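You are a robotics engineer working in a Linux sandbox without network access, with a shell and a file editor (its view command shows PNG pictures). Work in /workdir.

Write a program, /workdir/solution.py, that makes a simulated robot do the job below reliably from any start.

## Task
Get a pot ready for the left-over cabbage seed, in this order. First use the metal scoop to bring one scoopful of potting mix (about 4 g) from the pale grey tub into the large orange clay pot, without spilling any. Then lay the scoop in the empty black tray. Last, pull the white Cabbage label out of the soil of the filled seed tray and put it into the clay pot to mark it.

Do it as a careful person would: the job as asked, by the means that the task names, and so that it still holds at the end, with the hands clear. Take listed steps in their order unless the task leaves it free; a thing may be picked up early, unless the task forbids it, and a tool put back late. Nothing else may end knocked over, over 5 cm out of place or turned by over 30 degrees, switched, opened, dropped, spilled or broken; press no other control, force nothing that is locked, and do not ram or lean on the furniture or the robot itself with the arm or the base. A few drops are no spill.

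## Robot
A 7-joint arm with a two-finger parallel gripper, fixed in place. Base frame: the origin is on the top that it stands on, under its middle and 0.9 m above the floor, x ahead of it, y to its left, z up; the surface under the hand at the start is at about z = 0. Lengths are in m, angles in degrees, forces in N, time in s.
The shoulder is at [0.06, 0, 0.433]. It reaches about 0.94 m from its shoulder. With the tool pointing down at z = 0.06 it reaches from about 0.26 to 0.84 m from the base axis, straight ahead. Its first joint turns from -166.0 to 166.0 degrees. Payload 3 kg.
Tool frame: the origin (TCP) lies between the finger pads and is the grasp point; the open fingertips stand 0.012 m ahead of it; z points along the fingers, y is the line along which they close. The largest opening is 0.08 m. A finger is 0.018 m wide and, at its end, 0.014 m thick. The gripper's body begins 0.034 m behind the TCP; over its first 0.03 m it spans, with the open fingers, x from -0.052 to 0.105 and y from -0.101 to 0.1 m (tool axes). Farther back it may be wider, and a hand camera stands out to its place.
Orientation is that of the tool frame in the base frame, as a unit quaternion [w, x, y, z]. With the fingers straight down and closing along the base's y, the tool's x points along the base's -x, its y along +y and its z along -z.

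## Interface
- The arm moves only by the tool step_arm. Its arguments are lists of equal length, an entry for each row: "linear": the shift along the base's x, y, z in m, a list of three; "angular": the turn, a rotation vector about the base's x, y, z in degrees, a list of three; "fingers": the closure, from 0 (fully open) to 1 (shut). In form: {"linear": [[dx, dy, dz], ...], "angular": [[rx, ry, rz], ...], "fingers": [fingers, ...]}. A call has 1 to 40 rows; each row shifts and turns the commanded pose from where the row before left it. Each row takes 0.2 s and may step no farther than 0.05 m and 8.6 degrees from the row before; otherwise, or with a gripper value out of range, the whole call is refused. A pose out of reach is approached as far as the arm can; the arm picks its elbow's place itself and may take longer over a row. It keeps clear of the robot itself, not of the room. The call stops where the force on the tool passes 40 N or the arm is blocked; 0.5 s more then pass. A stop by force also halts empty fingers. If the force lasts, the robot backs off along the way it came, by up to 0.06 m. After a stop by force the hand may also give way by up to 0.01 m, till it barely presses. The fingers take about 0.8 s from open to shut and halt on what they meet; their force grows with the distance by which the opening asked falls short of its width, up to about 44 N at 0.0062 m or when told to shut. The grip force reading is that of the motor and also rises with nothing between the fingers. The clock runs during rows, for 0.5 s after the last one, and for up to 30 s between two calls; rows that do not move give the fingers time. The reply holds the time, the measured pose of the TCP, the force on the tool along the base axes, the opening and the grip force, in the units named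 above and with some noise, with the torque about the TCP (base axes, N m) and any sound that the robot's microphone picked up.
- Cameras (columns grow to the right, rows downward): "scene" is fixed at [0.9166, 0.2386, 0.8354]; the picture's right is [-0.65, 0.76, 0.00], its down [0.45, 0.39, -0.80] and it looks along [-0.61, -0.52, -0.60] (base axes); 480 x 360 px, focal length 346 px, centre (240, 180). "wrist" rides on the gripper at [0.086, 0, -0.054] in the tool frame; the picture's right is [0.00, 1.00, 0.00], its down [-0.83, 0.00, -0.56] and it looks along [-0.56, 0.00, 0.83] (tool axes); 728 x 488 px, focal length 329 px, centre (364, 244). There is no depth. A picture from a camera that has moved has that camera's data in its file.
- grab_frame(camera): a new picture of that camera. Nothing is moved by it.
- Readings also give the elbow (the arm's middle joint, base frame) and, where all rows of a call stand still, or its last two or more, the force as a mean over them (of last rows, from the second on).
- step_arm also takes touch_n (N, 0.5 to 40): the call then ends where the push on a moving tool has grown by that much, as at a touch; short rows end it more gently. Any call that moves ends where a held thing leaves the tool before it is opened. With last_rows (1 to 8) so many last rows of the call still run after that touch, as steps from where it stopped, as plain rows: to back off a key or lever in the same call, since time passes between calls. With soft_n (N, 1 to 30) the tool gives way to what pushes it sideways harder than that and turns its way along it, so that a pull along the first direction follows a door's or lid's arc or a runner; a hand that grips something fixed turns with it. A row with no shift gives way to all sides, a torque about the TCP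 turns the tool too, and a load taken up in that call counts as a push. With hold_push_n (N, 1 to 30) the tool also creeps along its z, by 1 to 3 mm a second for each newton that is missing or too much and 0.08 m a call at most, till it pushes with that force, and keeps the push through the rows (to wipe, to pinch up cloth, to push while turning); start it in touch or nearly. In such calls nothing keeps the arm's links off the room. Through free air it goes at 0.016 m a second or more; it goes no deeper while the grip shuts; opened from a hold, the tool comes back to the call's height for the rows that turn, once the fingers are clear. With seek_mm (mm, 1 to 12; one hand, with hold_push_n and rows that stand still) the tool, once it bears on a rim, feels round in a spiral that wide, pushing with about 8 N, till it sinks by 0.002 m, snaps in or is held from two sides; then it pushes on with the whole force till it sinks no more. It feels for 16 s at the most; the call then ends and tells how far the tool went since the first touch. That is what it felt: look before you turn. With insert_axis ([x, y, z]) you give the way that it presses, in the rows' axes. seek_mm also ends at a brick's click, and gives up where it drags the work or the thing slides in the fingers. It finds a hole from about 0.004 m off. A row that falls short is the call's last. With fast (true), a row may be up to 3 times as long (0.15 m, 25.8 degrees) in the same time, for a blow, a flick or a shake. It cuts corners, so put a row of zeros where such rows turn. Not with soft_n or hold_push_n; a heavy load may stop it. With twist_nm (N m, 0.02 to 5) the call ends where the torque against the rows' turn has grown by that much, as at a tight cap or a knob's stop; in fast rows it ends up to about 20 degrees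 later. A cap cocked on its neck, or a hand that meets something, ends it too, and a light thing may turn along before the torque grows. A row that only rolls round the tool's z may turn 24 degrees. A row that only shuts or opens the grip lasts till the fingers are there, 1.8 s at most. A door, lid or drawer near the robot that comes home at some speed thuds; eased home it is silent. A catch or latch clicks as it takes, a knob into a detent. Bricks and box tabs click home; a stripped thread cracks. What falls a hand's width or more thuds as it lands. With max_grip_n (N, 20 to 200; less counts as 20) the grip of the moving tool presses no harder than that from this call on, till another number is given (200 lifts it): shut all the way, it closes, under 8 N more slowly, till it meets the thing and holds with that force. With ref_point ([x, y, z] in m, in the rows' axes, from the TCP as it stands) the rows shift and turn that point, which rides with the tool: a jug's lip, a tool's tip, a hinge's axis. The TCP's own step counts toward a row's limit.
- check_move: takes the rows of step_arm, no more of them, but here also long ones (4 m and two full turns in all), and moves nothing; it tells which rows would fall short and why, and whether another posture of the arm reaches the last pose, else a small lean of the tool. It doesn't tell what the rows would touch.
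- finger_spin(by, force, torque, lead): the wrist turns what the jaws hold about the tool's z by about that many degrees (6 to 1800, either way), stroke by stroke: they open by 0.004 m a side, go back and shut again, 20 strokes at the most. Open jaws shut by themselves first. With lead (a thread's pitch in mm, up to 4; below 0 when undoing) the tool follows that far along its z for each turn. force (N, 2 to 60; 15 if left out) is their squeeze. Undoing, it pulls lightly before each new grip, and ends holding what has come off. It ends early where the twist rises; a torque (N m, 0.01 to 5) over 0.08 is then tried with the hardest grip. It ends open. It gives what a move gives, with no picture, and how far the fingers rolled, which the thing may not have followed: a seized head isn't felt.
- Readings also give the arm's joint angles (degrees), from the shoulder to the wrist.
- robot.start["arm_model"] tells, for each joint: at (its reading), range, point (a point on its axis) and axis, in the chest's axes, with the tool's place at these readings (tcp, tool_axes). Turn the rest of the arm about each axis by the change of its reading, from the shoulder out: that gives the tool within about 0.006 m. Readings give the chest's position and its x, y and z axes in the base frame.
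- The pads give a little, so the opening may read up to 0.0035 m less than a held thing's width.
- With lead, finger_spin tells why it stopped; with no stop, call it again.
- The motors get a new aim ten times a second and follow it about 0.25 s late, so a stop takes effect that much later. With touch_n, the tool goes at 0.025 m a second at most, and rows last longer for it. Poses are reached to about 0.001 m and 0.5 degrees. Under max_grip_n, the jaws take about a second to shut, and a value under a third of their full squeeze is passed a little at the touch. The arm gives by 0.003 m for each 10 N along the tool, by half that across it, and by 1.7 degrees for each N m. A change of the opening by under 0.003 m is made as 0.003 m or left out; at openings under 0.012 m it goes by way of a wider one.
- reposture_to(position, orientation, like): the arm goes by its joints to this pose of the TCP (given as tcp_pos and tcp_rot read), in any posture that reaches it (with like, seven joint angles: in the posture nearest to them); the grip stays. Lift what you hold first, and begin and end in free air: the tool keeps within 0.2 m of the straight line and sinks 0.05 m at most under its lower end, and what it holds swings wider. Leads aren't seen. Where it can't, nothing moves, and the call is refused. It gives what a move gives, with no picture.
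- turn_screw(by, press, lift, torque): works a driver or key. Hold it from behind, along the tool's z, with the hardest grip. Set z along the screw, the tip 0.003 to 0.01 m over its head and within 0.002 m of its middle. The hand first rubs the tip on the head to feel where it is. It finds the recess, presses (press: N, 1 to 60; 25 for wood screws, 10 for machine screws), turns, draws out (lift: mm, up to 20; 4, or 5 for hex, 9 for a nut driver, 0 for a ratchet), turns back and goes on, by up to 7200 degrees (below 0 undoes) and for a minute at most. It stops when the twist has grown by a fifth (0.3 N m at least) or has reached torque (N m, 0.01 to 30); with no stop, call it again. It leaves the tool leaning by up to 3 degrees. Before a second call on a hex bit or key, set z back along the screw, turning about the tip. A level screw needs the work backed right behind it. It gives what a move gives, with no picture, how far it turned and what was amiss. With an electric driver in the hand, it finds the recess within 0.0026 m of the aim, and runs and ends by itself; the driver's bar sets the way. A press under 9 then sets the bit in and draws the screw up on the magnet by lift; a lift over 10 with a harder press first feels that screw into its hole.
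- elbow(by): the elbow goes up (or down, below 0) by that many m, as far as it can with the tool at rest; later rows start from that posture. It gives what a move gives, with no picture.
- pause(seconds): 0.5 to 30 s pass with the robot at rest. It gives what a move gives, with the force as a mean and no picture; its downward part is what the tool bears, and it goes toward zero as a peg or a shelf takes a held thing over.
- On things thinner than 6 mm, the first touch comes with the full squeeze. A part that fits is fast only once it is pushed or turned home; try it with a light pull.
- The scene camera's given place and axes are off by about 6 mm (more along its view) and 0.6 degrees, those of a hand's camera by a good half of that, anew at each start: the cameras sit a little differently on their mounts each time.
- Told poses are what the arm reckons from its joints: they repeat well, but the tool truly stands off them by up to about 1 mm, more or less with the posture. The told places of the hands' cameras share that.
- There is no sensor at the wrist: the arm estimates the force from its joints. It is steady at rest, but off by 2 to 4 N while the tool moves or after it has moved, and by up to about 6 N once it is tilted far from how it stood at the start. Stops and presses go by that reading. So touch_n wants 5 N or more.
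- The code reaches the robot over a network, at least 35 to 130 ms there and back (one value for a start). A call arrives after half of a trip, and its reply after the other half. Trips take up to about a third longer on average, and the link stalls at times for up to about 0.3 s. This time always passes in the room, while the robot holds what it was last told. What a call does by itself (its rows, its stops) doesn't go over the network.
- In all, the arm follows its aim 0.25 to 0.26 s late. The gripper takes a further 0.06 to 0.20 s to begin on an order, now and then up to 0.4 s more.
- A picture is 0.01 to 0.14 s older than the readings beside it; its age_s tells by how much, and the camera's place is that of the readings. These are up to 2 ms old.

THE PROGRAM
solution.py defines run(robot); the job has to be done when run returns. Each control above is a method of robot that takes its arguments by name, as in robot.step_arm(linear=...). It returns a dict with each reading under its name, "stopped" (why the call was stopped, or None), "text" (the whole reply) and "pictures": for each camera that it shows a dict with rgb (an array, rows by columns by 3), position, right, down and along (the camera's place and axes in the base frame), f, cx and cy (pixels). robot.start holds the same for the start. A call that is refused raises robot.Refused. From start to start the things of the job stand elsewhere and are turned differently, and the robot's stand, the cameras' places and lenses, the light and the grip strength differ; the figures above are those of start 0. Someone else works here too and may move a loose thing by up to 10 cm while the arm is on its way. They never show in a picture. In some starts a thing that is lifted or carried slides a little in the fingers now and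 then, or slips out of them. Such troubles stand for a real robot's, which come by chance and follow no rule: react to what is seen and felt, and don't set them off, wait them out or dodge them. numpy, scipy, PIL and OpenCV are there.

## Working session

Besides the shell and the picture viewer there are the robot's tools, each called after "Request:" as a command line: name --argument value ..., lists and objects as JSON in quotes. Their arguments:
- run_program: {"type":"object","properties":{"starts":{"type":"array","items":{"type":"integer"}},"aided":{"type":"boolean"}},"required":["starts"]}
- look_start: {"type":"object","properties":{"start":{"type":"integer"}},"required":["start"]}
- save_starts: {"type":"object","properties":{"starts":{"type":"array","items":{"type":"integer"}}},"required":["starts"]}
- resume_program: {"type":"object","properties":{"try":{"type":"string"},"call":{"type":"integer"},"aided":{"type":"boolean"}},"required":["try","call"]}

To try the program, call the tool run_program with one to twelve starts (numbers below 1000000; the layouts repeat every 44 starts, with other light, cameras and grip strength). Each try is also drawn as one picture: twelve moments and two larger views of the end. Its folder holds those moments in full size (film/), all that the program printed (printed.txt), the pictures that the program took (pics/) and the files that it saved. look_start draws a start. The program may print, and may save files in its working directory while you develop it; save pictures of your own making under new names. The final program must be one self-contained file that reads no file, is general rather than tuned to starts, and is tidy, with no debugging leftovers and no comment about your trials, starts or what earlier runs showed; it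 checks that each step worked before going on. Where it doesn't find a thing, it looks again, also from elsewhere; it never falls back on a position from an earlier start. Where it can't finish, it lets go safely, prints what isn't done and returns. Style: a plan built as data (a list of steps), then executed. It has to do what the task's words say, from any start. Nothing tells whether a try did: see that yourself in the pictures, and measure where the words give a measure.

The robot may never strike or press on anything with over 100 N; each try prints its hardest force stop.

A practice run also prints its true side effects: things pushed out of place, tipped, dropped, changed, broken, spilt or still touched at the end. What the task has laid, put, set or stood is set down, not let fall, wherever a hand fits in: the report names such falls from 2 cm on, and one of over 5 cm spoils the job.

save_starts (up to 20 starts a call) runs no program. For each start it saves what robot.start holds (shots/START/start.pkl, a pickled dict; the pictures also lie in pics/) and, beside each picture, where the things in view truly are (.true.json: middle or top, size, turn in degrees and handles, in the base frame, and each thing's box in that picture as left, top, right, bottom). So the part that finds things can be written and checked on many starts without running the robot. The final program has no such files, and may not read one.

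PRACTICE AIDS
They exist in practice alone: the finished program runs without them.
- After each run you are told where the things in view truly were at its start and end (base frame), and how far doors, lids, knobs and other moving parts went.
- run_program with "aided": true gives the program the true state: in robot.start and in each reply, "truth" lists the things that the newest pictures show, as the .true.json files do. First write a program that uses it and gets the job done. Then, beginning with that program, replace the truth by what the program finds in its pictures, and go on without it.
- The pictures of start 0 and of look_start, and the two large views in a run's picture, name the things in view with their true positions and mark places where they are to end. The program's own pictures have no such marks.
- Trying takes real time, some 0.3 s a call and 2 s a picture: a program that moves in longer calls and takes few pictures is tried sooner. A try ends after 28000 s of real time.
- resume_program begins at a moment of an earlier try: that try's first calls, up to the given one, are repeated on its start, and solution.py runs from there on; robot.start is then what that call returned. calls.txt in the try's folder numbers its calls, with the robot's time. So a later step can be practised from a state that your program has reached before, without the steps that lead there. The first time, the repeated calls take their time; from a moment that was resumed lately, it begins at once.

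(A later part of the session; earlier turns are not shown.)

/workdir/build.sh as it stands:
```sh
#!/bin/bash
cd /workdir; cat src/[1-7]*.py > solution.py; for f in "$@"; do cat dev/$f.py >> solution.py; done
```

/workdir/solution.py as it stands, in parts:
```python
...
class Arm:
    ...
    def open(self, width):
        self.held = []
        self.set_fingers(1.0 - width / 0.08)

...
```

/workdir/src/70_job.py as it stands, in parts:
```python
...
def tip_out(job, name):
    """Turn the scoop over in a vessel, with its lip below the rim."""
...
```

```bash
cd /workdir && cat src/70* 
```

```text
# ---------------------------------------------------------------- what the robot knows of the job

FOUND, READY, SCOOP_HELD, FILLED = 'things found', 'scoop within reach', 'scoop in hand', 'scoop filled'
POURED, EMPTIED, LAID = 'mix in the pot', 'scoop empty', 'scoop in the tray'
LABEL_READY, LABEL_HELD, MARKED = 'label within reach', 'label in hand', 'label in the pot'
TIDY, CLEAR = 'seed tray in its place', 'hand clear'
SCOOPFUL = 4.1  # g
SEED_TRAY_PRESS = 0.009  # how far the arm is sprung against the seed tray to slide it
SURVEY = [(0, 0.55), (30, 0.62), (0, 0.27), (-30, 0.62), (50, 0.27), (-50, 0.27), (75, 0.55), (-75, 0.55),
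          (115, 0.45), (-115, 0.45)]  # bearing from the tub and distance of the spots to look at


class Job:
    """The arm, the places of the things, and what is done so far."""

    def __init__(self, robot):
        self.robot, self.arm = robot, Arm(robot)
        picture = self.picture()
        self.white = white_of(picture)
        self.mount = camera_mount(View(picture, self.white, np.eye(4)))
        self.scene, self.facts = {}, set()
        self.holding, self.grip, self.taken_at, self.loaded = None, np.eye(4), None, False
        self.lip_height, self.digs = 0.026, 0
        self.label, self.jams = 'label', 0
        self.seed_tray_home, self.slides = None, 0

    def picture(self):
        return self.robot.grab_frame(camera='wrist')['pictures']['wrist']

    def view(self, needs_scoop=False):
        """A new picture; it also tells how a held scoop sits in the fingers now."""
        self.arm.wait(0.5)
        view = View(self.picture(), self.white, self.mount).hide_robot(self.arm.opening)
        if SCOOP_HELD in self.facts:
            fit = scoop_in_hand(view, self.grip)
            if fit.edge > 0.55:
                self.hold('scoop', inverse(fit.pose) @ view.tool)
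            elif needs_scoop:
                raise Shifted('the scoop does not show as it should in the fingers')
            scoop = view.tool @ inverse(self.grip)
            view.hide(carry(scoop, SCOOP_BALLS[:-len(HANDLE), :3]))
            view.hide(carry(scoop, corners((-0.085, -0.011, -0.011), (0, 0.011, 0.011))))
        return view

    def load(self):
        view = self.view(needs_scoop=True)
        return load_of(view, view.tool @ inverse(self.grip))

    def hold(self, name, grip):
        self.holding, self.grip = name, grip
        self.arm.held = riding(SCOOP_BALLS if name == 'scoop' else LABEL_BALLS, grip)

    def release(self, opening):
        """Open the fingers and note where that leaves what they held."""
        if self.holding:
            self.scene[self.holding] = self.arm.pose @ inverse(self.grip)
        self.holding, self.loaded = None, False
        self.facts -= {READY, SCOOP_HELD, FILLED, LABEL_HELD}
        self.arm.open(opening)

    def travel(self, moves, then=None):
        """Go to the start of the best of some moves; a loaded scoop stays level on the way."""
        if self.loaded:
            return self.arm.glide(moves, self.scene)
        return self.arm.approach(moves, self.scene, then)

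    def look_at(self, target, swing, back, height):
        """A view of a point from the robot's side or swung round it, as a list; empty if it can't be had."""
        bearing = heading(target - SHOULDER) + swing
        if SCOOP_HELD in self.facts:
            beside = shift(*target[:2]) @ shift(*unit(bearing + 90) * 0.14)
            moves = scoop_moves([[(0, max(0.28, height - 0.15), -10, 0)]], beside, self.grip)
        else:
            moves = looking_moves(target, bearing, back, height)
        try:
            self.travel(moves)
        except Unreachable:
            return []
        return [self.view()]

    def locate(self, name, views, area, reach, seen=0.6, known=None):
        fit = found(LOOKS[name], views, area, reach, known) if views else None
        if fit and fit.holds(LOOKS[name], seen):
            self.scene[name] = fit.pose
            return True
        return False

    def find(self, name):
        """Look for a thing around its last place, from one side after another."""
        last = self.scene[name][:3, 3] * [1, 1, 0]
        known = None if name == 'scoop' else self.scene[name]
        near = np.hypot(*(last - SHOULDER)[:2]) < 0.4
        height = 0.55 if 'tray' in name else 0.33
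        views = []
        for swing, reach in ((0, 0.14), (80, 0.2), (-80, 0.3), (180, 0.4)):
            views += self.look_at(last, swing + 180 * near, 0.1, min(0.62, height + reach - 0.14))
            if self.locate(name, views, shift(*last), (reach, reach), known=known):
                return views
        del self.scene[name]
        self.facts.discard(FOUND)
        raise Setback(f'the {name} is not to be seen')

    def lined_up(self, name, moves, then=None):
        """Go to the start of the best of some moves at a thing, and fit that move to what is seen from there."""
        return self.checked(name, moves[self.travel(moves, then)])

    def checked(self, name, keys):
        """Look whether a thing is still in its place, and fit a move at it to what is seen."""
        place, grip = self.scene[name], self.grip
        fit = fitted(LOOKS[name], place, [self.view()])
        if fit.holds(LOOKS[name], 0.2):
            self.scene[name] = fit.pose
        elif fit.is_missing():
            self.rise()
            self.find(name)
            raise Setback(f'the {name} was not where it had been')
        adapted = levelled(self.scene[name]) @ inverse(levelled(place)) @ np.array(keys) @ inverse(grip) @ self.grip
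        if np.linalg.norm((adapted - keys)[:, :3, 3], axis=1).max() > 0.02:
            raise Setback(f'the way to the {name} has changed')
        return list(adapted)

    def confirm(self, name):
        """A last look at a thing before the fingers go round it."""
        if fitted(LOOKS[name], self.scene[name], [self.view()], (0.0015, 0.001, 0, 4, 0, 0.5)).is_missing():
            raise Setback(f'the {name} was not where it had been')

    def reach_down(self, keys):
        if self.arm.move(keys, 0.01, touch_n=12) and np.linalg.norm((self.arm.pose - keys[-1])[:3, 3]) > 0.004:
            raise Setback('something was in the way of the hand')

    def touch_down(self, keys):
        """Go to a pose, and on to a second and a little beyond, until the fingertips touch."""
        self.reach_down(keys[:1])
        self.arm.move(lifted(keys[1], -0.008), 0.002, touch_n=6)

    def pinch(self, name, least, most, closure=1.0):
        """Shut the fingers on a thing and check by their opening that they have it."""
        self.arm.set_fingers(closure)
        if not least < self.arm.opening < most:
            self.arm.open(min(0.08, self.arm.opening + 0.025))
            raise Setback(f'the fingers missed the {name}')
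        self.taken_at = self.arm.aim
        self.hold(name, inverse(self.scene[name]) @ self.arm.aim)

    def set_down(self, keys, opening):
        """Lower a held thing through two poses, to the second of them slowly and by touch, and let go."""
        self.reach_down(keys[:1])
        self.arm.move(keys[1:], 0.002, touch_n=7)
        self.release(opening)

    def slide(self, name, moves, depth):
        """Set the shut fingers on a thing, press by a depth beyond the touch, and take it along."""
        keys = self.lined_up(name, moves)
        self.arm.open(0)
        self.touch_down(keys[1:3])
        press = shift(z=self.arm.pose[2, 3] - keys[2][2, 3] - depth)
        self.arm.move([press @ keys[2], press @ keys[3]], 0.006)
        self.scene[name] = keys[3] @ inverse(keys[2]) @ self.scene[name]
        self.arm.move(keys[4:], 0.02)
        self.arm.open(0.044)

    def rise(self):
        if self.arm.aim[2, 3] < 0.3:
            self.arm.move(lifted(self.arm.aim, 0.12), 0.02)


# ---------------------------------------------------------------- the steps

def survey(job):
    """Look over the bench until all the things are found."""
    wanted = {'tub', 'pot', 'tray', 'seed tray'} | (set() if job.facts & {SCOOP_HELD, LAID} else {'scoop'})
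    views, facing = [job.view()], heading(job.arm.pose[:3, 3] - SHOULDER)
    for count, (bearing, distance) in enumerate(SURVEY):
        if 'tub' in job.scene:
            facing = heading(job.scene['tub'][:3, 3] - SHOULDER)
        spot = SHOULDER * [1, 1, 0] + unit(facing + bearing) * distance
        views += job.look_at(spot, 0, 0.07, 0.65) if distance > 0.4 else job.look_at(spot, 180, 0.13, 0.5)
        for name in sorted((wanted | {'green pot'} if count >= 3 else {'tub'}) - set(job.scene)):
            job.locate(name, views, shift(0.25), (0.8, 1.0), seen=0.65)
        if wanted <= set(job.scene):
            return
    raise Setback('not found: ' + ', '.join(sorted(wanted - set(job.scene))))


def bring_scoop_into_reach(job):
    """Move the scoop, where it lies awkwardly, until its handle can be taken from behind."""
    for moves_left in range(4, -1, -1):
        job.find('scoop')
        costs = taking_moves(job.scene).possible(job.scene, job.arm.joints, 900)[1]
        if headroom(job.scene['scoop'], job.scene) > 0.008 and (costs < 1).any():
            return
        if not moves_left:
            raise Setback('the scoop did not come into reach')
        try:
            fetch_scoop(job)
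        except Unreachable:
            job.slide('scoop', drawing_moves(job.scene, job.arm.joints), 0.0005)


def grasp_scoop(job, moves, thinnest):
    """Shut the fingers on the handle at the third pose of a move; gives the move's poses."""
    keys = job.lined_up('scoop', moves)
    job.arm.open(0.044)
    job.reach_down(keys[1:2])
    job.confirm('scoop')
    job.reach_down(keys[2:3])
    job.pinch('scoop', thinnest, 0.026)
    return keys


def fetch_scoop(job):
    keys = grasp_scoop(job, fetching_moves(job.scene, job.arm.joints), 0.011)
    job.arm.move(keys[3:5], 0.025, 6)
    job.set_down(keys[5:7], 0.044)
    job.arm.move(keys[7:], 0.02)


def take_scoop(job):
    job.facts.discard(READY)
    keys = grasp_scoop(job, taking_moves(job.scene), 0.016)
    job.facts.add(SCOOP_HELD)
    job.arm.move(keys[:1], 0.02)


def fill_scoop(job):
    """Dig until the bowl holds about a scoopful; what is too much or too little goes back."""
    while job.digs < 20:
        if job.loaded:
            tip_out(job, 'tub')
            check_empty(job, 'tub')
        job.view()
        if not (22 < dip_of(job.grip) < 45 and -0.066 < job.grip[0, 3] < -0.035):
            raise Shifted('the scoop has shifted in the fingers')
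        grams = weigh(job, dig(job))
        if abs(grams - SCOOPFUL) < min(0.45 + 0.04 * job.digs, 0.75):
            return
        job.lip_height = np.clip(job.lip_height + np.clip((grams - SCOOPFUL) * 0.0009, -0.003, 0.003), 0.016, 0.04)
    raise Setback('no dig brought up a scoopful')


def dig(job):
    """Take up mix and hold it nose up over the tub; gives the last three poses of the way."""
    moves = scoop_moves([digging_path(job.lip_height, top) for top in (0.28, 0.34)], job.scene['tub'], job.grip)
    keys = job.lined_up('tub', moves, then=pouring_moves(job.scene, 'pot', job.grip))
    job.arm.move(keys[1:3], 0.03)
    keys = job.checked('tub', keys)
    job.arm.move(keys[2:4], 0.015)
    job.loaded, job.digs = True, job.digs + 1
    job.arm.move(keys[4:8], 0.006, 2)
    job.arm.move(keys[8:12], 0.015, 4)
    return keys[10:]


def weigh(job, keys):
    """Rock the bowl back, farther each time, until the mix has spread out; judge it by the area that it covers."""
    level, rest, back = keys
    loads = []
    for pose in between(rest, back, 1, 1.51)[4:]:
        job.arm.move([pose, pose, rest], 0.03)
        grams, at_lip = job.load()
        loads.append(grams)
        if at_lip < 0.08 or not 0.3 < grams / SCOOPFUL < 1.7:
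            break
    job.arm.move([level], 0.02, 4)
    return np.mean(sorted(loads)[-3:])


def tip_out(job, name):
    """Turn the scoop over in a vessel, with its lip below the rim."""
    keys = job.lined_up(name, pouring_moves(job.scene, name, job.grip, (-140, -115, 115, 140)))
    job.arm.move(keys[1:3], 0.012, 4)
    keys = job.checked(name, keys)
    job.arm.move(keys[3:5], 0.008, 3)
    job.arm.move(keys[5:6], 0.008, 6)
    job.arm.wait(0.5)
    job.arm.move([keys[6], keys[1]], 0.03)


def check_empty(job, name):
    """See that the scoop is empty, and tip it again while crumbs stay at its lip."""
    for crumbs in (0.25, 0.25, 0.6, 1.0):
        if job.load()[0] < crumbs:
            job.loaded = False
            return
        tip_out(job, name)
    raise Shifted('the scoop does not come out empty')


def pour_into_pot(job):
    tip_out(job, 'pot')


def finish_pouring(job):
    check_empty(job, 'pot')


def lay_scoop(job):
    keys = job.lined_up('tray', laying_moves(job.scene, job.grip))
    job.reach_down(keys[1:2])
    keys = job.checked('tray', keys)
    job.set_down(keys[2:], 0.04)
    job.arm.move(keys[:1], 0.02)
    if not job.locate('scoop', [job.view()], shift(*job.scene['scoop'][:2, 3], TRAY_FLOOR), (0.05, 0.05)):
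        job.find('scoop')
    outline = carry(inverse(job.scene['tray']) @ job.scene['scoop'], SCOOP_BALLS[:, :3])
    if (np.abs(outline[:, :2]) > TRAY_HALF[:2]).any():
        raise Setback('the scoop does not lie in the tray')


def find_label(job):
    """Find the label, which stands in the soil or, after a slip, may lie on it."""
    views = job.find('seed tray')
    tray = job.scene['seed tray']
    ends = carry(tray, [(x, 0, SEED_TRAY_HEIGHT) for x in (-0.17, 0.17)])
    ends = sorted(ends, key=lambda end: -np.linalg.norm(end - SHOULDER))
    for end, swing in product(ends, (-25, 25, 70)):
        views += job.look_at(end, swing, 0.2, 0.3)
        if job.locate('label', views, tray, TRAY_HALF[:2] + 0.01, seen=1.2):
            middle = job.scene['label'][:3, 3] - [0, 0, 0.025]
            close = [view for swing in (0, -45, 45) for view in job.look_at(middle, swing, 0.17, 0.17)]
            if job.locate('label', close, shift(*middle[:2]), (0.03, 0.03), seen=1.5):
                job.scene['label'] = fitted(LOOKS['label'], job.scene['label'], close,
                                            (0.002, 0.002, 0.003, 2, 2, 5), count=400).pose
                return 'label'
        if job.locate('fallen label', views, tray, TRAY_HALF[:2] + 0.03, seen=1.5):
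            return 'fallen label'
    raise Setback('the label is not to be seen')


def seed_tray_offset(job):
    return job.scene['seed tray'][:3, 3] - job.seed_tray_home if job.slides else np.zeros(3)


def label_moves(job):
    return pulling_moves(job.scene, job.label, 4 if job.jams else 9.5)


def bring_label_into_reach(job):
    """Slide the seed tray nearer if the label is too far out."""
    while True:
        job.label = find_label(job)
        if len(label_moves(job).possible(job.scene, job.arm.joints, 900)[0]):
            return
        if np.linalg.norm(seed_tray_offset(job)) > 0.11 or job.slides == 6:
            raise Unreachable('the label is out of reach')
        if not job.slides:
            job.seed_tray_home = job.scene['seed tray'][:3, 3]
        job.slides += 1
        pull = 0.04 * unit(heading(SHOULDER - job.scene[job.label][:3, 3]))
        job.slide('seed tray', sliding_moves(job.scene, pull), SEED_TRAY_PRESS)


def pull_label(job):
    job.facts.discard(LABEL_READY)
    moves = label_moves(job)
    keys = moves[job.travel(moves)]
    job.confirm(job.label)
    if job.label == 'label':
        job.arm.open(0.026)
        job.reach_down(keys[1:])
        job.pinch(job.label, 0.0003, 0.004)
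    else:
        job.arm.open(0.04)
        job.touch_down(keys[1:])
        job.pinch(job.label, 0.0222, 0.026, closure=0.74)
    job.facts.add(LABEL_HELD)
    if job.arm.move(keys[:1], 0.008, touch_n=8 + 5 * job.jams):
        job.jams += 1
        job.set_down([job.arm.aim, keys[-1]], job.arm.opening + 0.022)
        raise Setback('the label is wedged in the soil')
    job.arm.move(lifted(keys[0], 0.02))


def put_label_in_pot(job):
    opening = job.arm.opening + 0.013
    keys = job.lined_up('pot', planting_moves(job.scene, job.grip, opening))
    job.reach_down(keys[1:2])
    keys = job.checked('pot', keys)
    job.set_down(keys[2:], opening)
    job.arm.move(keys[:1], 0.02)
    job.arm.open(0.08)
    if label_shows_in(job.view(), job.scene['pot']):
        return
    for swing in (0, 90, -90):
        views = job.look_at(job.scene['pot'][:3, 3], swing, 0.1, 0.36)
        if any(label_shows_in(view, job.scene['pot']) for view in views):
            return
    raise Setback('the label does not show in the pot')


def restore_seed_tray(job):
    """Slide the seed tray back if it was drawn nearer."""
    if np.linalg.norm(seed_tray_offset(job)) > 0.02:
        job.slide('seed tray', sliding_moves(job.scene, -seed_tray_offset(job)), SEED_TRAY_PRESS)
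        job.arm.open(0.08)
        job.find('seed tray')
    if np.linalg.norm(seed_tray_offset(job)) > 0.02:
        raise Setback('the seed tray is not back in its place')


def move_clear(job):
    job.rise()


def put_back(job):
    """Set the held thing down where it was taken."""
    keys = lifted(job.taken_at, 0.13, 0.014, 0.001)
    job.travel(Moves(np.array(keys)[:, None], gap=0.001))
    job.set_down(keys[1:], job.arm.opening + 0.022)
    job.arm.move(keys[:1], 0.02)


def recover(job, trouble):
    """After a setback: be rid of a grip that is lost or of no use, and make room."""
    if job.holding and not job.arm.held:
        job.release(0.044)
    if job.holding == 'scoop' and (isinstance(trouble, (Unreachable, Shifted)) or SCOOP_HELD not in job.facts):
        let_go(job)
    job.rise()


def let_go(job):
    """Give up with an empty hand."""
    with suppress(Setback):
        if job.loaded and 'tub' in job.scene:
            tip_out(job, 'tub')
    with suppress(Setback):
        if job.arm.held:
            put_back(job)
    if job.arm.held:
        job.arm.move(lifted(job.arm.aim, -job.arm.aim[2, 3]), 0.002, touch_n=7)
        job.release(job.arm.opening + 0.022)
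    job.rise()


# ---------------------------------------------------------------- the plan

@dataclass(frozen=True)
class Step:
    """An action and the fact that it brings about. The first step whose fact is missing is the next to run."""
    action: object
    result: str
    needless_after: tuple = ()
    attempts: int = 6


PLAN = [
    Step(survey, FOUND, (TIDY,), attempts=4),
    Step(bring_scoop_into_reach, READY, (SCOOP_HELD, LAID), attempts=12),
    Step(take_scoop, SCOOP_HELD, (LAID,), attempts=12),
    Step(fill_scoop, FILLED, (POURED,), attempts=12),
    Step(pour_into_pot, POURED),
    Step(finish_pouring, EMPTIED),
    Step(lay_scoop, LAID),
    Step(bring_label_into_reach, LABEL_READY, (LABEL_HELD, MARKED), attempts=8),
    Step(pull_label, LABEL_HELD, (MARKED,), attempts=8),
    Step(put_label_in_pot, MARKED, attempts=8),
    Step(restore_seed_tray, TIDY, attempts=4),
    Step(move_clear, CLEAR),
]


def open_steps(job):
    return [step for step in PLAN if not job.facts & {step.result, *step.needless_after}]


def run(robot):
    job, tried = Job(robot), Counter()
    while steps := open_steps(job):
        step = steps[0]
        if tried[step] == step.attempts:
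            with suppress(Setback, robot.Refused):
                let_go(job)
            print('Not done:', ', '.join(step.result for step in steps))
            return
        tried[step] += 1
        try:
            step.action(job)
            job.facts.add(step.result)
        except (Setback, robot.Refused) as trouble:
            print(f'{step.action.__name__}: {trouble}')
            with suppress(Setback, robot.Refused):
                recover(job, trouble)
    print('Done.')
```

```bash
cd /workdir && python3 - <<'E'
p='src/70_job.py'
s=open(p).read()
s=s.replace("""            tip_out(job, 'tub')
    with suppress(Setback):
        if job.arm.held:""","""            tip_out(job, 'tub')
            job.loaded = False
    with suppress(Setback):
        if job.arm.held:""")
open(p,'w').write(s)
E
./build.sh && python3 -c "import solution" && awk 'length>120' solution.py && python3 -m pyflakes solution.py 2>&1 | head; python3 -m pycodestyle --max-line-length=120 solution.py 2>&1 | head; wc -l solution.py; diff dev/final_v1.py solution.py; cat dev/trace.py; cat dev/ends.py
```

```text
python3.13: No module named pyflakes
python3.13: No module named pycodestyle
1582 solution.py
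821a822,826
> def roll_of(grip):
>     """The angle by which the fingers' closing line is rolled about the scoop's handle."""
>     return np.degrees(np.arctan(grip[2, 1] / grip[1, 1]))
> 
> 
823c828
<     """The held scoop's pose, which may have slid or swung away from a known grip."""
---
>     """The held scoop's pose; from a known grip it may have slid, rolled, or swung about the closing line."""
825c830
<     frame = shift(*view.tool[:3, 3] - pose[:3, 3]) @ pose
---
>     frame = shift(*view.tool[:3, 3] - pose[:3, 3]) @ pose @ turn('x', roll_of(grip))
1053c1058
<     roll = np.clip(-np.degrees(np.arctan(grip[2, 1] / grip[1, 1])), -11, 11)
---
>     roll = np.clip(-roll_of(grip), -11, 11)
1096,1097c1101,1103
< POURED, LAID, LABEL_READY, LABEL_HELD = 'mix in the pot', 'scoop in the tray', 'label within reach', 'label in hand'
< MARKED, TIDY, CLEAR = 'label in the pot', 'seed tray in its place', 'hand clear'
---
> POURED, EMPTIED, LAID = 'mix in the pot', 'scoop empty', 'scoop in the tray'
> LABEL_READY, LABEL_HELD, MARKED = 'label within reach', 'label in hand', 'label in the pot'
> TIDY, CLEAR = 'seed tray in its place', 'hand clear'
1121c1127
<     def view(self):
---
>     def view(self, needs_scoop=False):
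1127c1133
<             if fit.edge > 0.45:
---
>             if fit.edge > 0.55:
1128a1135,1136
>             elif needs_scoop:
>                 raise Shifted('the scoop does not show as it should in the fingers')
1135c1143
<         view = self.view()
---
>         view = self.view(needs_scoop=True)
1318a1327
>             check_empty(job, 'tub')
1357c1366
<     """Empty the scoop into a vessel, with its lip below the rim."""
---
>     """Turn the scoop over in a vessel, with its lip below the rim."""
1365,1367c1374,1383
<     if job.load()[0] > 0.25:
<         raise Setback('mix is left in the scoop')
<     job.loaded = False
---
> 
> 
> def check_empty(job, name):
>     """See that the scoop is empty, and tip it again while crumbs stay at its lip."""
>     for crumbs in (0.25, 0.25, 0.6, 1.0):
>         if job.load()[0] < crumbs:
>             job.loaded = False
>             return
>         tip_out(job, name)
>     raise Shifted('the scoop does not come out empty')
1373a1390,1393
> def finish_pouring(job):
>     check_empty(job, 'pot')
> 
> 
1503a1524
>             job.loaded = False
1529a1551
>     Step(finish_pouring, EMPTIED),


# ---- dev tracing
import builtins,time,os,pickle
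_log=open('log.txt','w')
def log(*a):builtins.print(*a,file=_log,flush=True)
def print(*a):
    log('!!',*a);builtins.print(*a)
def _p(P):return '[%.4f %.4f %.4f y%.1f p%.1f r%.1f]'%(*P[:3,3],heading(P[:3,0]),np.degrees(np.arcsin(-np.clip(P[2,0],-1,1))),np.degrees(np.arctan2(P[2,1],P[2,2])))
_note=Arm.note
def note(s,l):
    log('   t',l['time_s'],l['tcp_pos'],l['joint angles'],'F',l['ft_force'],'w',l['gripper_width'],l['stopped'] or '',l.get('sound',''));return _note(s,l)
Arm.note=note
_N=[0]
_pic=Job.picture
def picture(s):
    _N[0]+=1;log('PIC',_N[0]);return _pic(s)
Job.picture=picture
def _name(l):return next((k for k,v in LOOKS.items() if v is l),'?')
def _fit(f):return '%s e%.2f t%.2f s%.2f'%(_p(f.pose),f.edge,f.tint,f.seen)
_found,_fitted,_depth=found,fitted,[0]
def found(l,*a):
    _depth[0]+=1;f=_found(l,*a);_depth[0]-=1;log(' found',_name(l),_fit(f));return f
def fitted(l,p,*a,**k):
    f=_fitted(l,p,*a,**k)
    if not _depth[0] and _name(l)!='?':log(' fitted',_name(l),_fit(f),'moved %.1f'%(1e3*np.linalg.norm((f.pose-p)[:3,3])))
    return f
_hand=scoop_in_hand
def scoop_in_hand(v,g):
    f=_hand(v,g);D=inverse(handle_grip(.05,57,0,180)@inverse(v.tool)@f.pose)
    log(' hand',_fit(f),'grip',(inverse(f.pose)@v.tool)[:3,3].round(4),'dip %.1f'%np.degrees(np.arcsin(-(inverse(f.pose)@v.tool)[2,2])));return f
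_load=load_of
def load_of(v,s):
    r=_load(v,s);log(' load %.2f g lip %.2f pitch %.1f'%(*r[:2],np.degrees(np.arcsin(-s[2,0]))));return r
_shows=label_shows_in
def label_shows_in(*a):
    r=_shows(*a);log(' label shows',r);return r
def _traced(f):
    def w(job,*a):
        log('##',f.__name__,a[0] if a and isinstance(a[0],str) else '','t',job.arm.reading['time_s'],'lip %.4f'%job.lip_height);return f(job,*a)
    w.__name__=f.__name__;return w
fetch_scoop,tip_out,dig,put_back=map(_traced,(fetch_scoop,tip_out,dig,put_back))
Job.slide=_traced(Job.slide)
_weigh=weigh
def weigh(job,k):
    r=_weigh(job,k);log(' WEIGHT %.2f'%r,'lip %.4f'%job.lip_height,'pic',_N[0]);builtins.print('(w %.1f h %.0f)'%(r,job.lip_height*1e3),end=' ');return r
PLAN=[replace(s,action=_traced(s.action)) for s in PLAN]
"""ends.py RUNNO starts... : the two large end views of each try"""
import sys,cv2,numpy as np
ims=[]
for s in sys.argv[2:]:
    im=cv2.imread('/workdir/runs/%s_start%s/film.png'%(sys.argv[1],s))[600:]
    im=np.hstack([im[:,50:590],im[:,660:1260]]);im=cv2.resize(im,None,fx=.75,fy=.75,interpolation=cv2.INTER_AREA)
    cv2.putText(im,s,(4,24),0,.9,(0,0,255),2);ims.append(im)
if len(ims)%2:ims.append(ims[0]*0)
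cv2.imwrite('/tmp/m.png',np.vstack([np.hstack(ims[i:i+2]) for i in range(0,len(ims),2)]))
```

```bash
cd /workdir && ./build.sh trace && python3 -c "import solution"
```

```text
(no output)
```

Request:
run_program --starts '[35,34,36,42]'

```text
start 35: the program ran to its end; ended at 361 s after 283 calls; force stops 0; side effects: none; picture: runs/035_start35/film.png
truly, at the start (base frame, m): potting scoop middle [0.293, 0.156, 0.021], turned -89.0 degrees; potting mix tub middle [0.539, 0.171, 0.056], turned -169.0 degrees; clay plant pot middle [0.77, 0.173, 0.07], turned 150.0 degrees; spare flat middle [0.55, -0.11, 0.029], turned 0.0 degrees
truly, at the end (base frame, m): potting scoop middle [0.502, -0.113, 0.025], turned 0.0 degrees; potting mix tub middle [0.539, 0.171, 0.056], turned -169.0 degrees; clay plant pot middle [0.77, 0.173, 0.07], turned 150.0 degrees; spare flat middle [0.55, -0.11, 0.029], turned 0.0 degrees; cabbage label middle [0.777, 0.171, 0.031], turned 46.0 degrees; green plant pot middle [0.9, 0.0, 0.044], turned 0.0 degrees
truly, parts that move: wand valve turns from 0 (shut) to 90 (open) degrees: -0 at the start, -0 to -0 on the way, -0 at the end
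(w 5.9 h 26) (w 4.1 h 28) pull_label: the label is wedged in the soil
Done.

start 34: the program ran to its end; ended at 324 s after 226 calls; force stops 0; side effects: none; picture: runs/035_start34/film.png
truly, at the start (base frame, m): potting scoop middle [0.124, -0.232, 0.021], turned -179.0 degrees; potting mix tub middle [0.227, -0.458, 0.056], turned 174.0 degrees; clay plant pot middle [0.275, -0.673, 0.07], turned 113.0 degrees; spare flat middle [-0.01, -0.55, 0.029], turned -90.0 degrees; cabbage label middle [0.685, -0.612, 0.09], turned -81.0 degrees
truly, at the end (base frame, m): potting scoop middle [0.019, -0.464, 0.025], turned -105.0 degrees; potting mix tub middle [0.227, -0.458, 0.056], turned 174.0 degrees; clay plant pot middle [0.275, -0.673, 0.07], turned 113.0 degrees; spare flat middle [-0.01, -0.55, 0.029], turned -90.0 degrees; cabbage label middle [0.274, -0.67, 0.035], turned 48.0 degrees
(w 2.1 h 26) (w 4.1 h 24) Done.

start 36: the program ran to its end; ended at 202 s after 150 calls; force stops 0; side effects: none; picture: runs/035_start36/film.png
truly, at the start (base frame, m): potting scoop middle [0.239, 0.071, 0.021], turned -74.0 degrees; potting mix tub middle [0.587, -0.168, 0.056], turned -43.0 degrees; clay plant pot middle [0.749, -0.375, 0.07], turned -124.0 degrees; spare flat middle [0.382, -0.396, 0.029], turned -45.0 degrees; cabbage label middle [0.917, 0.053, 0.09], turned -36.0 degrees; cabbage cell insert middle [0.698, 0.154, 0.043], turned -36.0 degrees
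truly, at the end (base frame, m): potting scoop middle [0.314, -0.337, 0.025], turned -45.0 degrees; potting mix tub middle [0.587, -0.168, 0.056], turned -43.0 degrees; clay plant pot middle [0.749, -0.375, 0.07], turned -124.0 degrees; spare flat middle [0.382, -0.396, 0.029], turned -45.0 degrees; cabbage label middle [0.749, -0.369, 0.036], turned 54.0 degrees; green plant pot middle [0.707, -0.565, 0.044], turned -45.0 degrees
truly, parts that move: wand valve turns from 0 (shut) to 90 (open) degrees: -0 at the start, -0 to -0 on the way, -0 at the end
(w 3.7 h 26) Done.

start 42: the program ran to its end; ended at 344 s after 238 calls; force stops 0; side effects: none; picture: runs/035_start42/film.png
truly, at the start (base frame, m): potting scoop middle [0.218, -0.037, 0.021], turned 92.0 degrees; potting mix tub middle [0.303, -0.36, 0.056], turned 25.0 degrees; clay plant pot middle [0.332, -0.709, 0.07], turned 62.0 degrees; spare flat middle [0.04, -0.5, 0.029], turned -90.0 degrees; cabbage label middle [0.735, -0.562, 0.09], turned -81.0 degrees
truly, at the end (base frame, m): potting scoop middle [0.04, -0.417, 0.025], turned -90.0 degrees; potting mix tub middle [0.303, -0.36, 0.056], turned 25.0 degrees; clay plant pot middle [0.332, -0.709, 0.07], turned 62.0 degrees; spare flat middle [0.04, -0.5, 0.029], turned -90.0 degrees; cabbage label middle [0.336, -0.71, 0.038], turned 48.0 degrees
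truly, parts that move: wand valve turns from 0 (shut) to 90 (open) degrees: -0 at the start, -0 to -0 on the way, -0 at the end
(w 5.7 h 26) (w 2.5 h 27) (w 4.3 h 26) Done.
```

```bash
cd /workdir && python3 dev/ends.py 035 35 34 36 42; ls runs/035_start35; grep -v '^   t' runs/035_start35/log.txt | sed -n 1,200p | cut -c1-170 | grep -E '##|!!|WEIGHT|load|hand' | head -90
```

```text
calls.txt
film
film.png
log.txt
pics
printed.txt
solution.py
## survey  t 0.0 lip 0.0260
## bring_scoop_into_reach  t 21.0 lip 0.0260
## fetch_scoop  t 35.3 lip 0.0260
## fetch_scoop  t 65.8 lip 0.0260
## take_scoop  t 94.0 lip 0.0260
## fill_scoop  t 108.5 lip 0.0260
 hand [0.2709 0.1632 0.1356 y-118.1 p0.5 r-14.1] e0.88 t0.98 s0.53 grip [-0.0493 -0.0005 -0.0001] dip 32.6
## dig  t 109.5 lip 0.0260
 hand [0.5351 0.2439 0.1716 y-85.0 p-9.1 r0.8] e0.88 t0.98 s0.75 grip [-0.0492 -0.0004 -0.0001] dip 31.9
 hand [0.5344 0.2324 0.2418 y-85.7 p60.4 r-0.5] e0.77 t0.98 s0.75 grip [-0.0509 -0.0002 -0.0006] dip 31.4
 hand [0.5316 0.2746 0.2900 y-85.7 p-30.4 r0.3] e0.89 t0.98 s0.75 grip [-0.0494 -0.0004  0.0003] dip 31.8
 load 5.44 g lip 0.54 pitch -30.4
 hand [0.5316 0.2743 0.2900 y-85.6 p-30.4 r0.3] e0.88 t0.98 s0.75 grip [-0.0495 -0.0004  0.0006] dip 31.8
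 load 5.39 g lip 0.54 pitch -30.4
 hand [0.5316 0.2742 0.2896 y-85.6 p-30.4 r0.3] e0.87 t0.98 s0.75 grip [-0.0494 -0.0004  0.0005] dip 31.8
 load 5.39 g lip 0.54 pitch -30.4
 hand [0.5315 0.2745 0.2897 y-85.6 p-30.5 r0.6] e0.88 t0.98 s0.75 grip [-0.0495 -0.0004  0.0008] dip 31.9
 load 6.10 g lip 0.42 pitch -30.5
 hand [0.5314 0.2741 0.2898 y-85.6 p-30.5 r0.6] e0.86 t0.98 s0.75 grip [-0.0495 -0.0004  0.0008] dip 31.8
 load 6.12 g lip 0.07 pitch -30.5
 WEIGHT 5.89 lip 0.0260 pic 23
## tip_out tub t 148.7 lip 0.0276
 hand [0.5337 0.2432 0.1724 y-85.5 p-9.9 r0.1] e0.85 t0.98 s0.75 grip [-0.0495 -0.0003  0.0006] dip 31.8
 hand [0.5298 0.2897 0.1803 y-85.5 p18.2 r-0.3] e0.86 t0.98 s0.75 grip [-0.0493 -0.0002  0.0001] dip 31.5
 hand [0.5286 0.2913 0.1607 y-85.1 p-8.1 r-0.2] e0.87 t0.98 s0.75 grip [-0.0495 -0.0003  0.0004] dip 31.7
 load 0.00 g lip 0.00 pitch -8.1
 hand [0.5286 0.2913 0.1607 y-85.1 p-8.0 r-0.1] e0.86 t0.98 s0.75 grip [-0.0495 -0.0003  0.0005] dip 31.7
## dig  t 171.7 lip 0.0276
 hand [0.5322 0.2418 0.1715 y-85.5 p-9.8 r-0.4] e0.90 t0.98 s0.75 grip [-0.0495 -0.0003  0.0004] dip 31.6
 hand [0.5335 0.2317 0.2419 y-84.9 p60.8 r0.0] e0.74 t0.98 s0.75 grip [-0.0507 -0.     -0.0006] dip 30.9
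 hand [0.5308 0.2736 0.2899 y-85.6 p-30.3 r0.5] e0.89 t0.98 s0.74 grip [-0.0493 -0.0003  0.0002] dip 31.2
 load 4.14 g lip 0.30 pitch -30.3
 hand [0.5310 0.2735 0.2893 y-85.5 p-30.3 r0.2] e0.90 t0.98 s0.75 grip [-0.0493 -0.0003  0.0003] dip 31.2
 load 3.91 g lip 0.32 pitch -30.3
 hand [0.5309 0.2734 0.2894 y-85.5 p-30.1 r0.2] e0.92 t0.98 s0.75 grip [-0.0493 -0.0004  0.0003] dip 31.2
 load 3.99 g lip 0.27 pitch -30.1
 hand [0.5307 0.2737 0.2894 y-85.5 p-30.2 r0.2] e0.91 t0.98 s0.75 grip [-0.0493 -0.0004  0.0005] dip 31.3
 load 3.97 g lip 0.27 pitch -30.2
 hand [0.5310 0.2737 0.2897 y-85.5 p-30.1 r0.3] e0.89 t0.98 s0.74 grip [-0.0492 -0.0004  0.0003] dip 31.2
 load 4.06 g lip 0.27 pitch -30.1
 hand [0.5310 0.2733 0.2892 y-85.6 p-30.4 r0.5] e0.88 t0.98 s0.75 grip [-0.0493 -0.0004  0.0004] dip 31.2
 load 3.95 g lip 0.23 pitch -30.4
 hand [0.5308 0.2734 0.2893 y-85.6 p-30.4 r0.4] e0.86 t0.98 s0.75 grip [-0.0494 -0.0004  0.0006] dip 31.2
 load 3.88 g lip 0.10 pitch -30.4
 hand [0.5310 0.2732 0.2890 y-85.3 p-30.3 r0.2] e0.87 t0.98 s0.75 grip [-0.0495 -0.0004  0.0007] dip 31.3
 load 4.03 g lip 0.00 pitch -30.3
 WEIGHT 4.08 lip 0.0276 pic 37
## pour_into_pot  t 216.3 lip 0.0276
## tip_out pot t 216.3 lip 0.0276
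 hand [0.7372 0.2380 0.2005 y-61.4 p-9.7 r0.0] e0.82 t0.98 s0.75 grip [-0.0493 -0.0003  0.0001] dip 30.9
 hand [0.7130 0.2746 0.2070 y-61.1 p17.7 r0.2] e0.92 t0.98 s0.75 grip [-0.0496 -0.0003  0.0008] dip 31.3
## finish_pouring  t 238.0 lip 0.0276
 hand [0.7129 0.2781 0.1885 y-61.7 p-7.7 r0.3] e0.79 t0.98 s0.75 grip [-0.0497 -0.0004  0.001 ] dip 31.2
 load 0.00 g lip 0.00 pitch -7.7
## lay_scoop  t 239.1 lip 0.0276
 hand [0.5282 -0.1045 0.1802 y-179.8 p1.7 r-0.8] e0.87 t0.98 s0.74 grip [-0.0491 -0.0003 -0.0005] dip 30.4
 hand [0.5284 -0.1062 0.0992 y179.8 p0.6 r-0.9] e0.88 t0.98 s0.74 grip [-0.0492 -0.0003 -0.    ] dip 30.7
## bring_label_into_reach  t 259.6 lip 0.0276
## pull_label  t 285.1 lip 0.0276
!! pull_label: the label is wedged in the soil
## bring_label_into_reach  t 300.8 lip 0.0276
## pull_label  t 323.5 lip 0.0276
## put_label_in_pot  t 335.9 lip 0.0276
## restore_seed_tray  t 359.0 lip 0.0276
## move_clear  t 359.0 lip 0.0276
!! Done.
```

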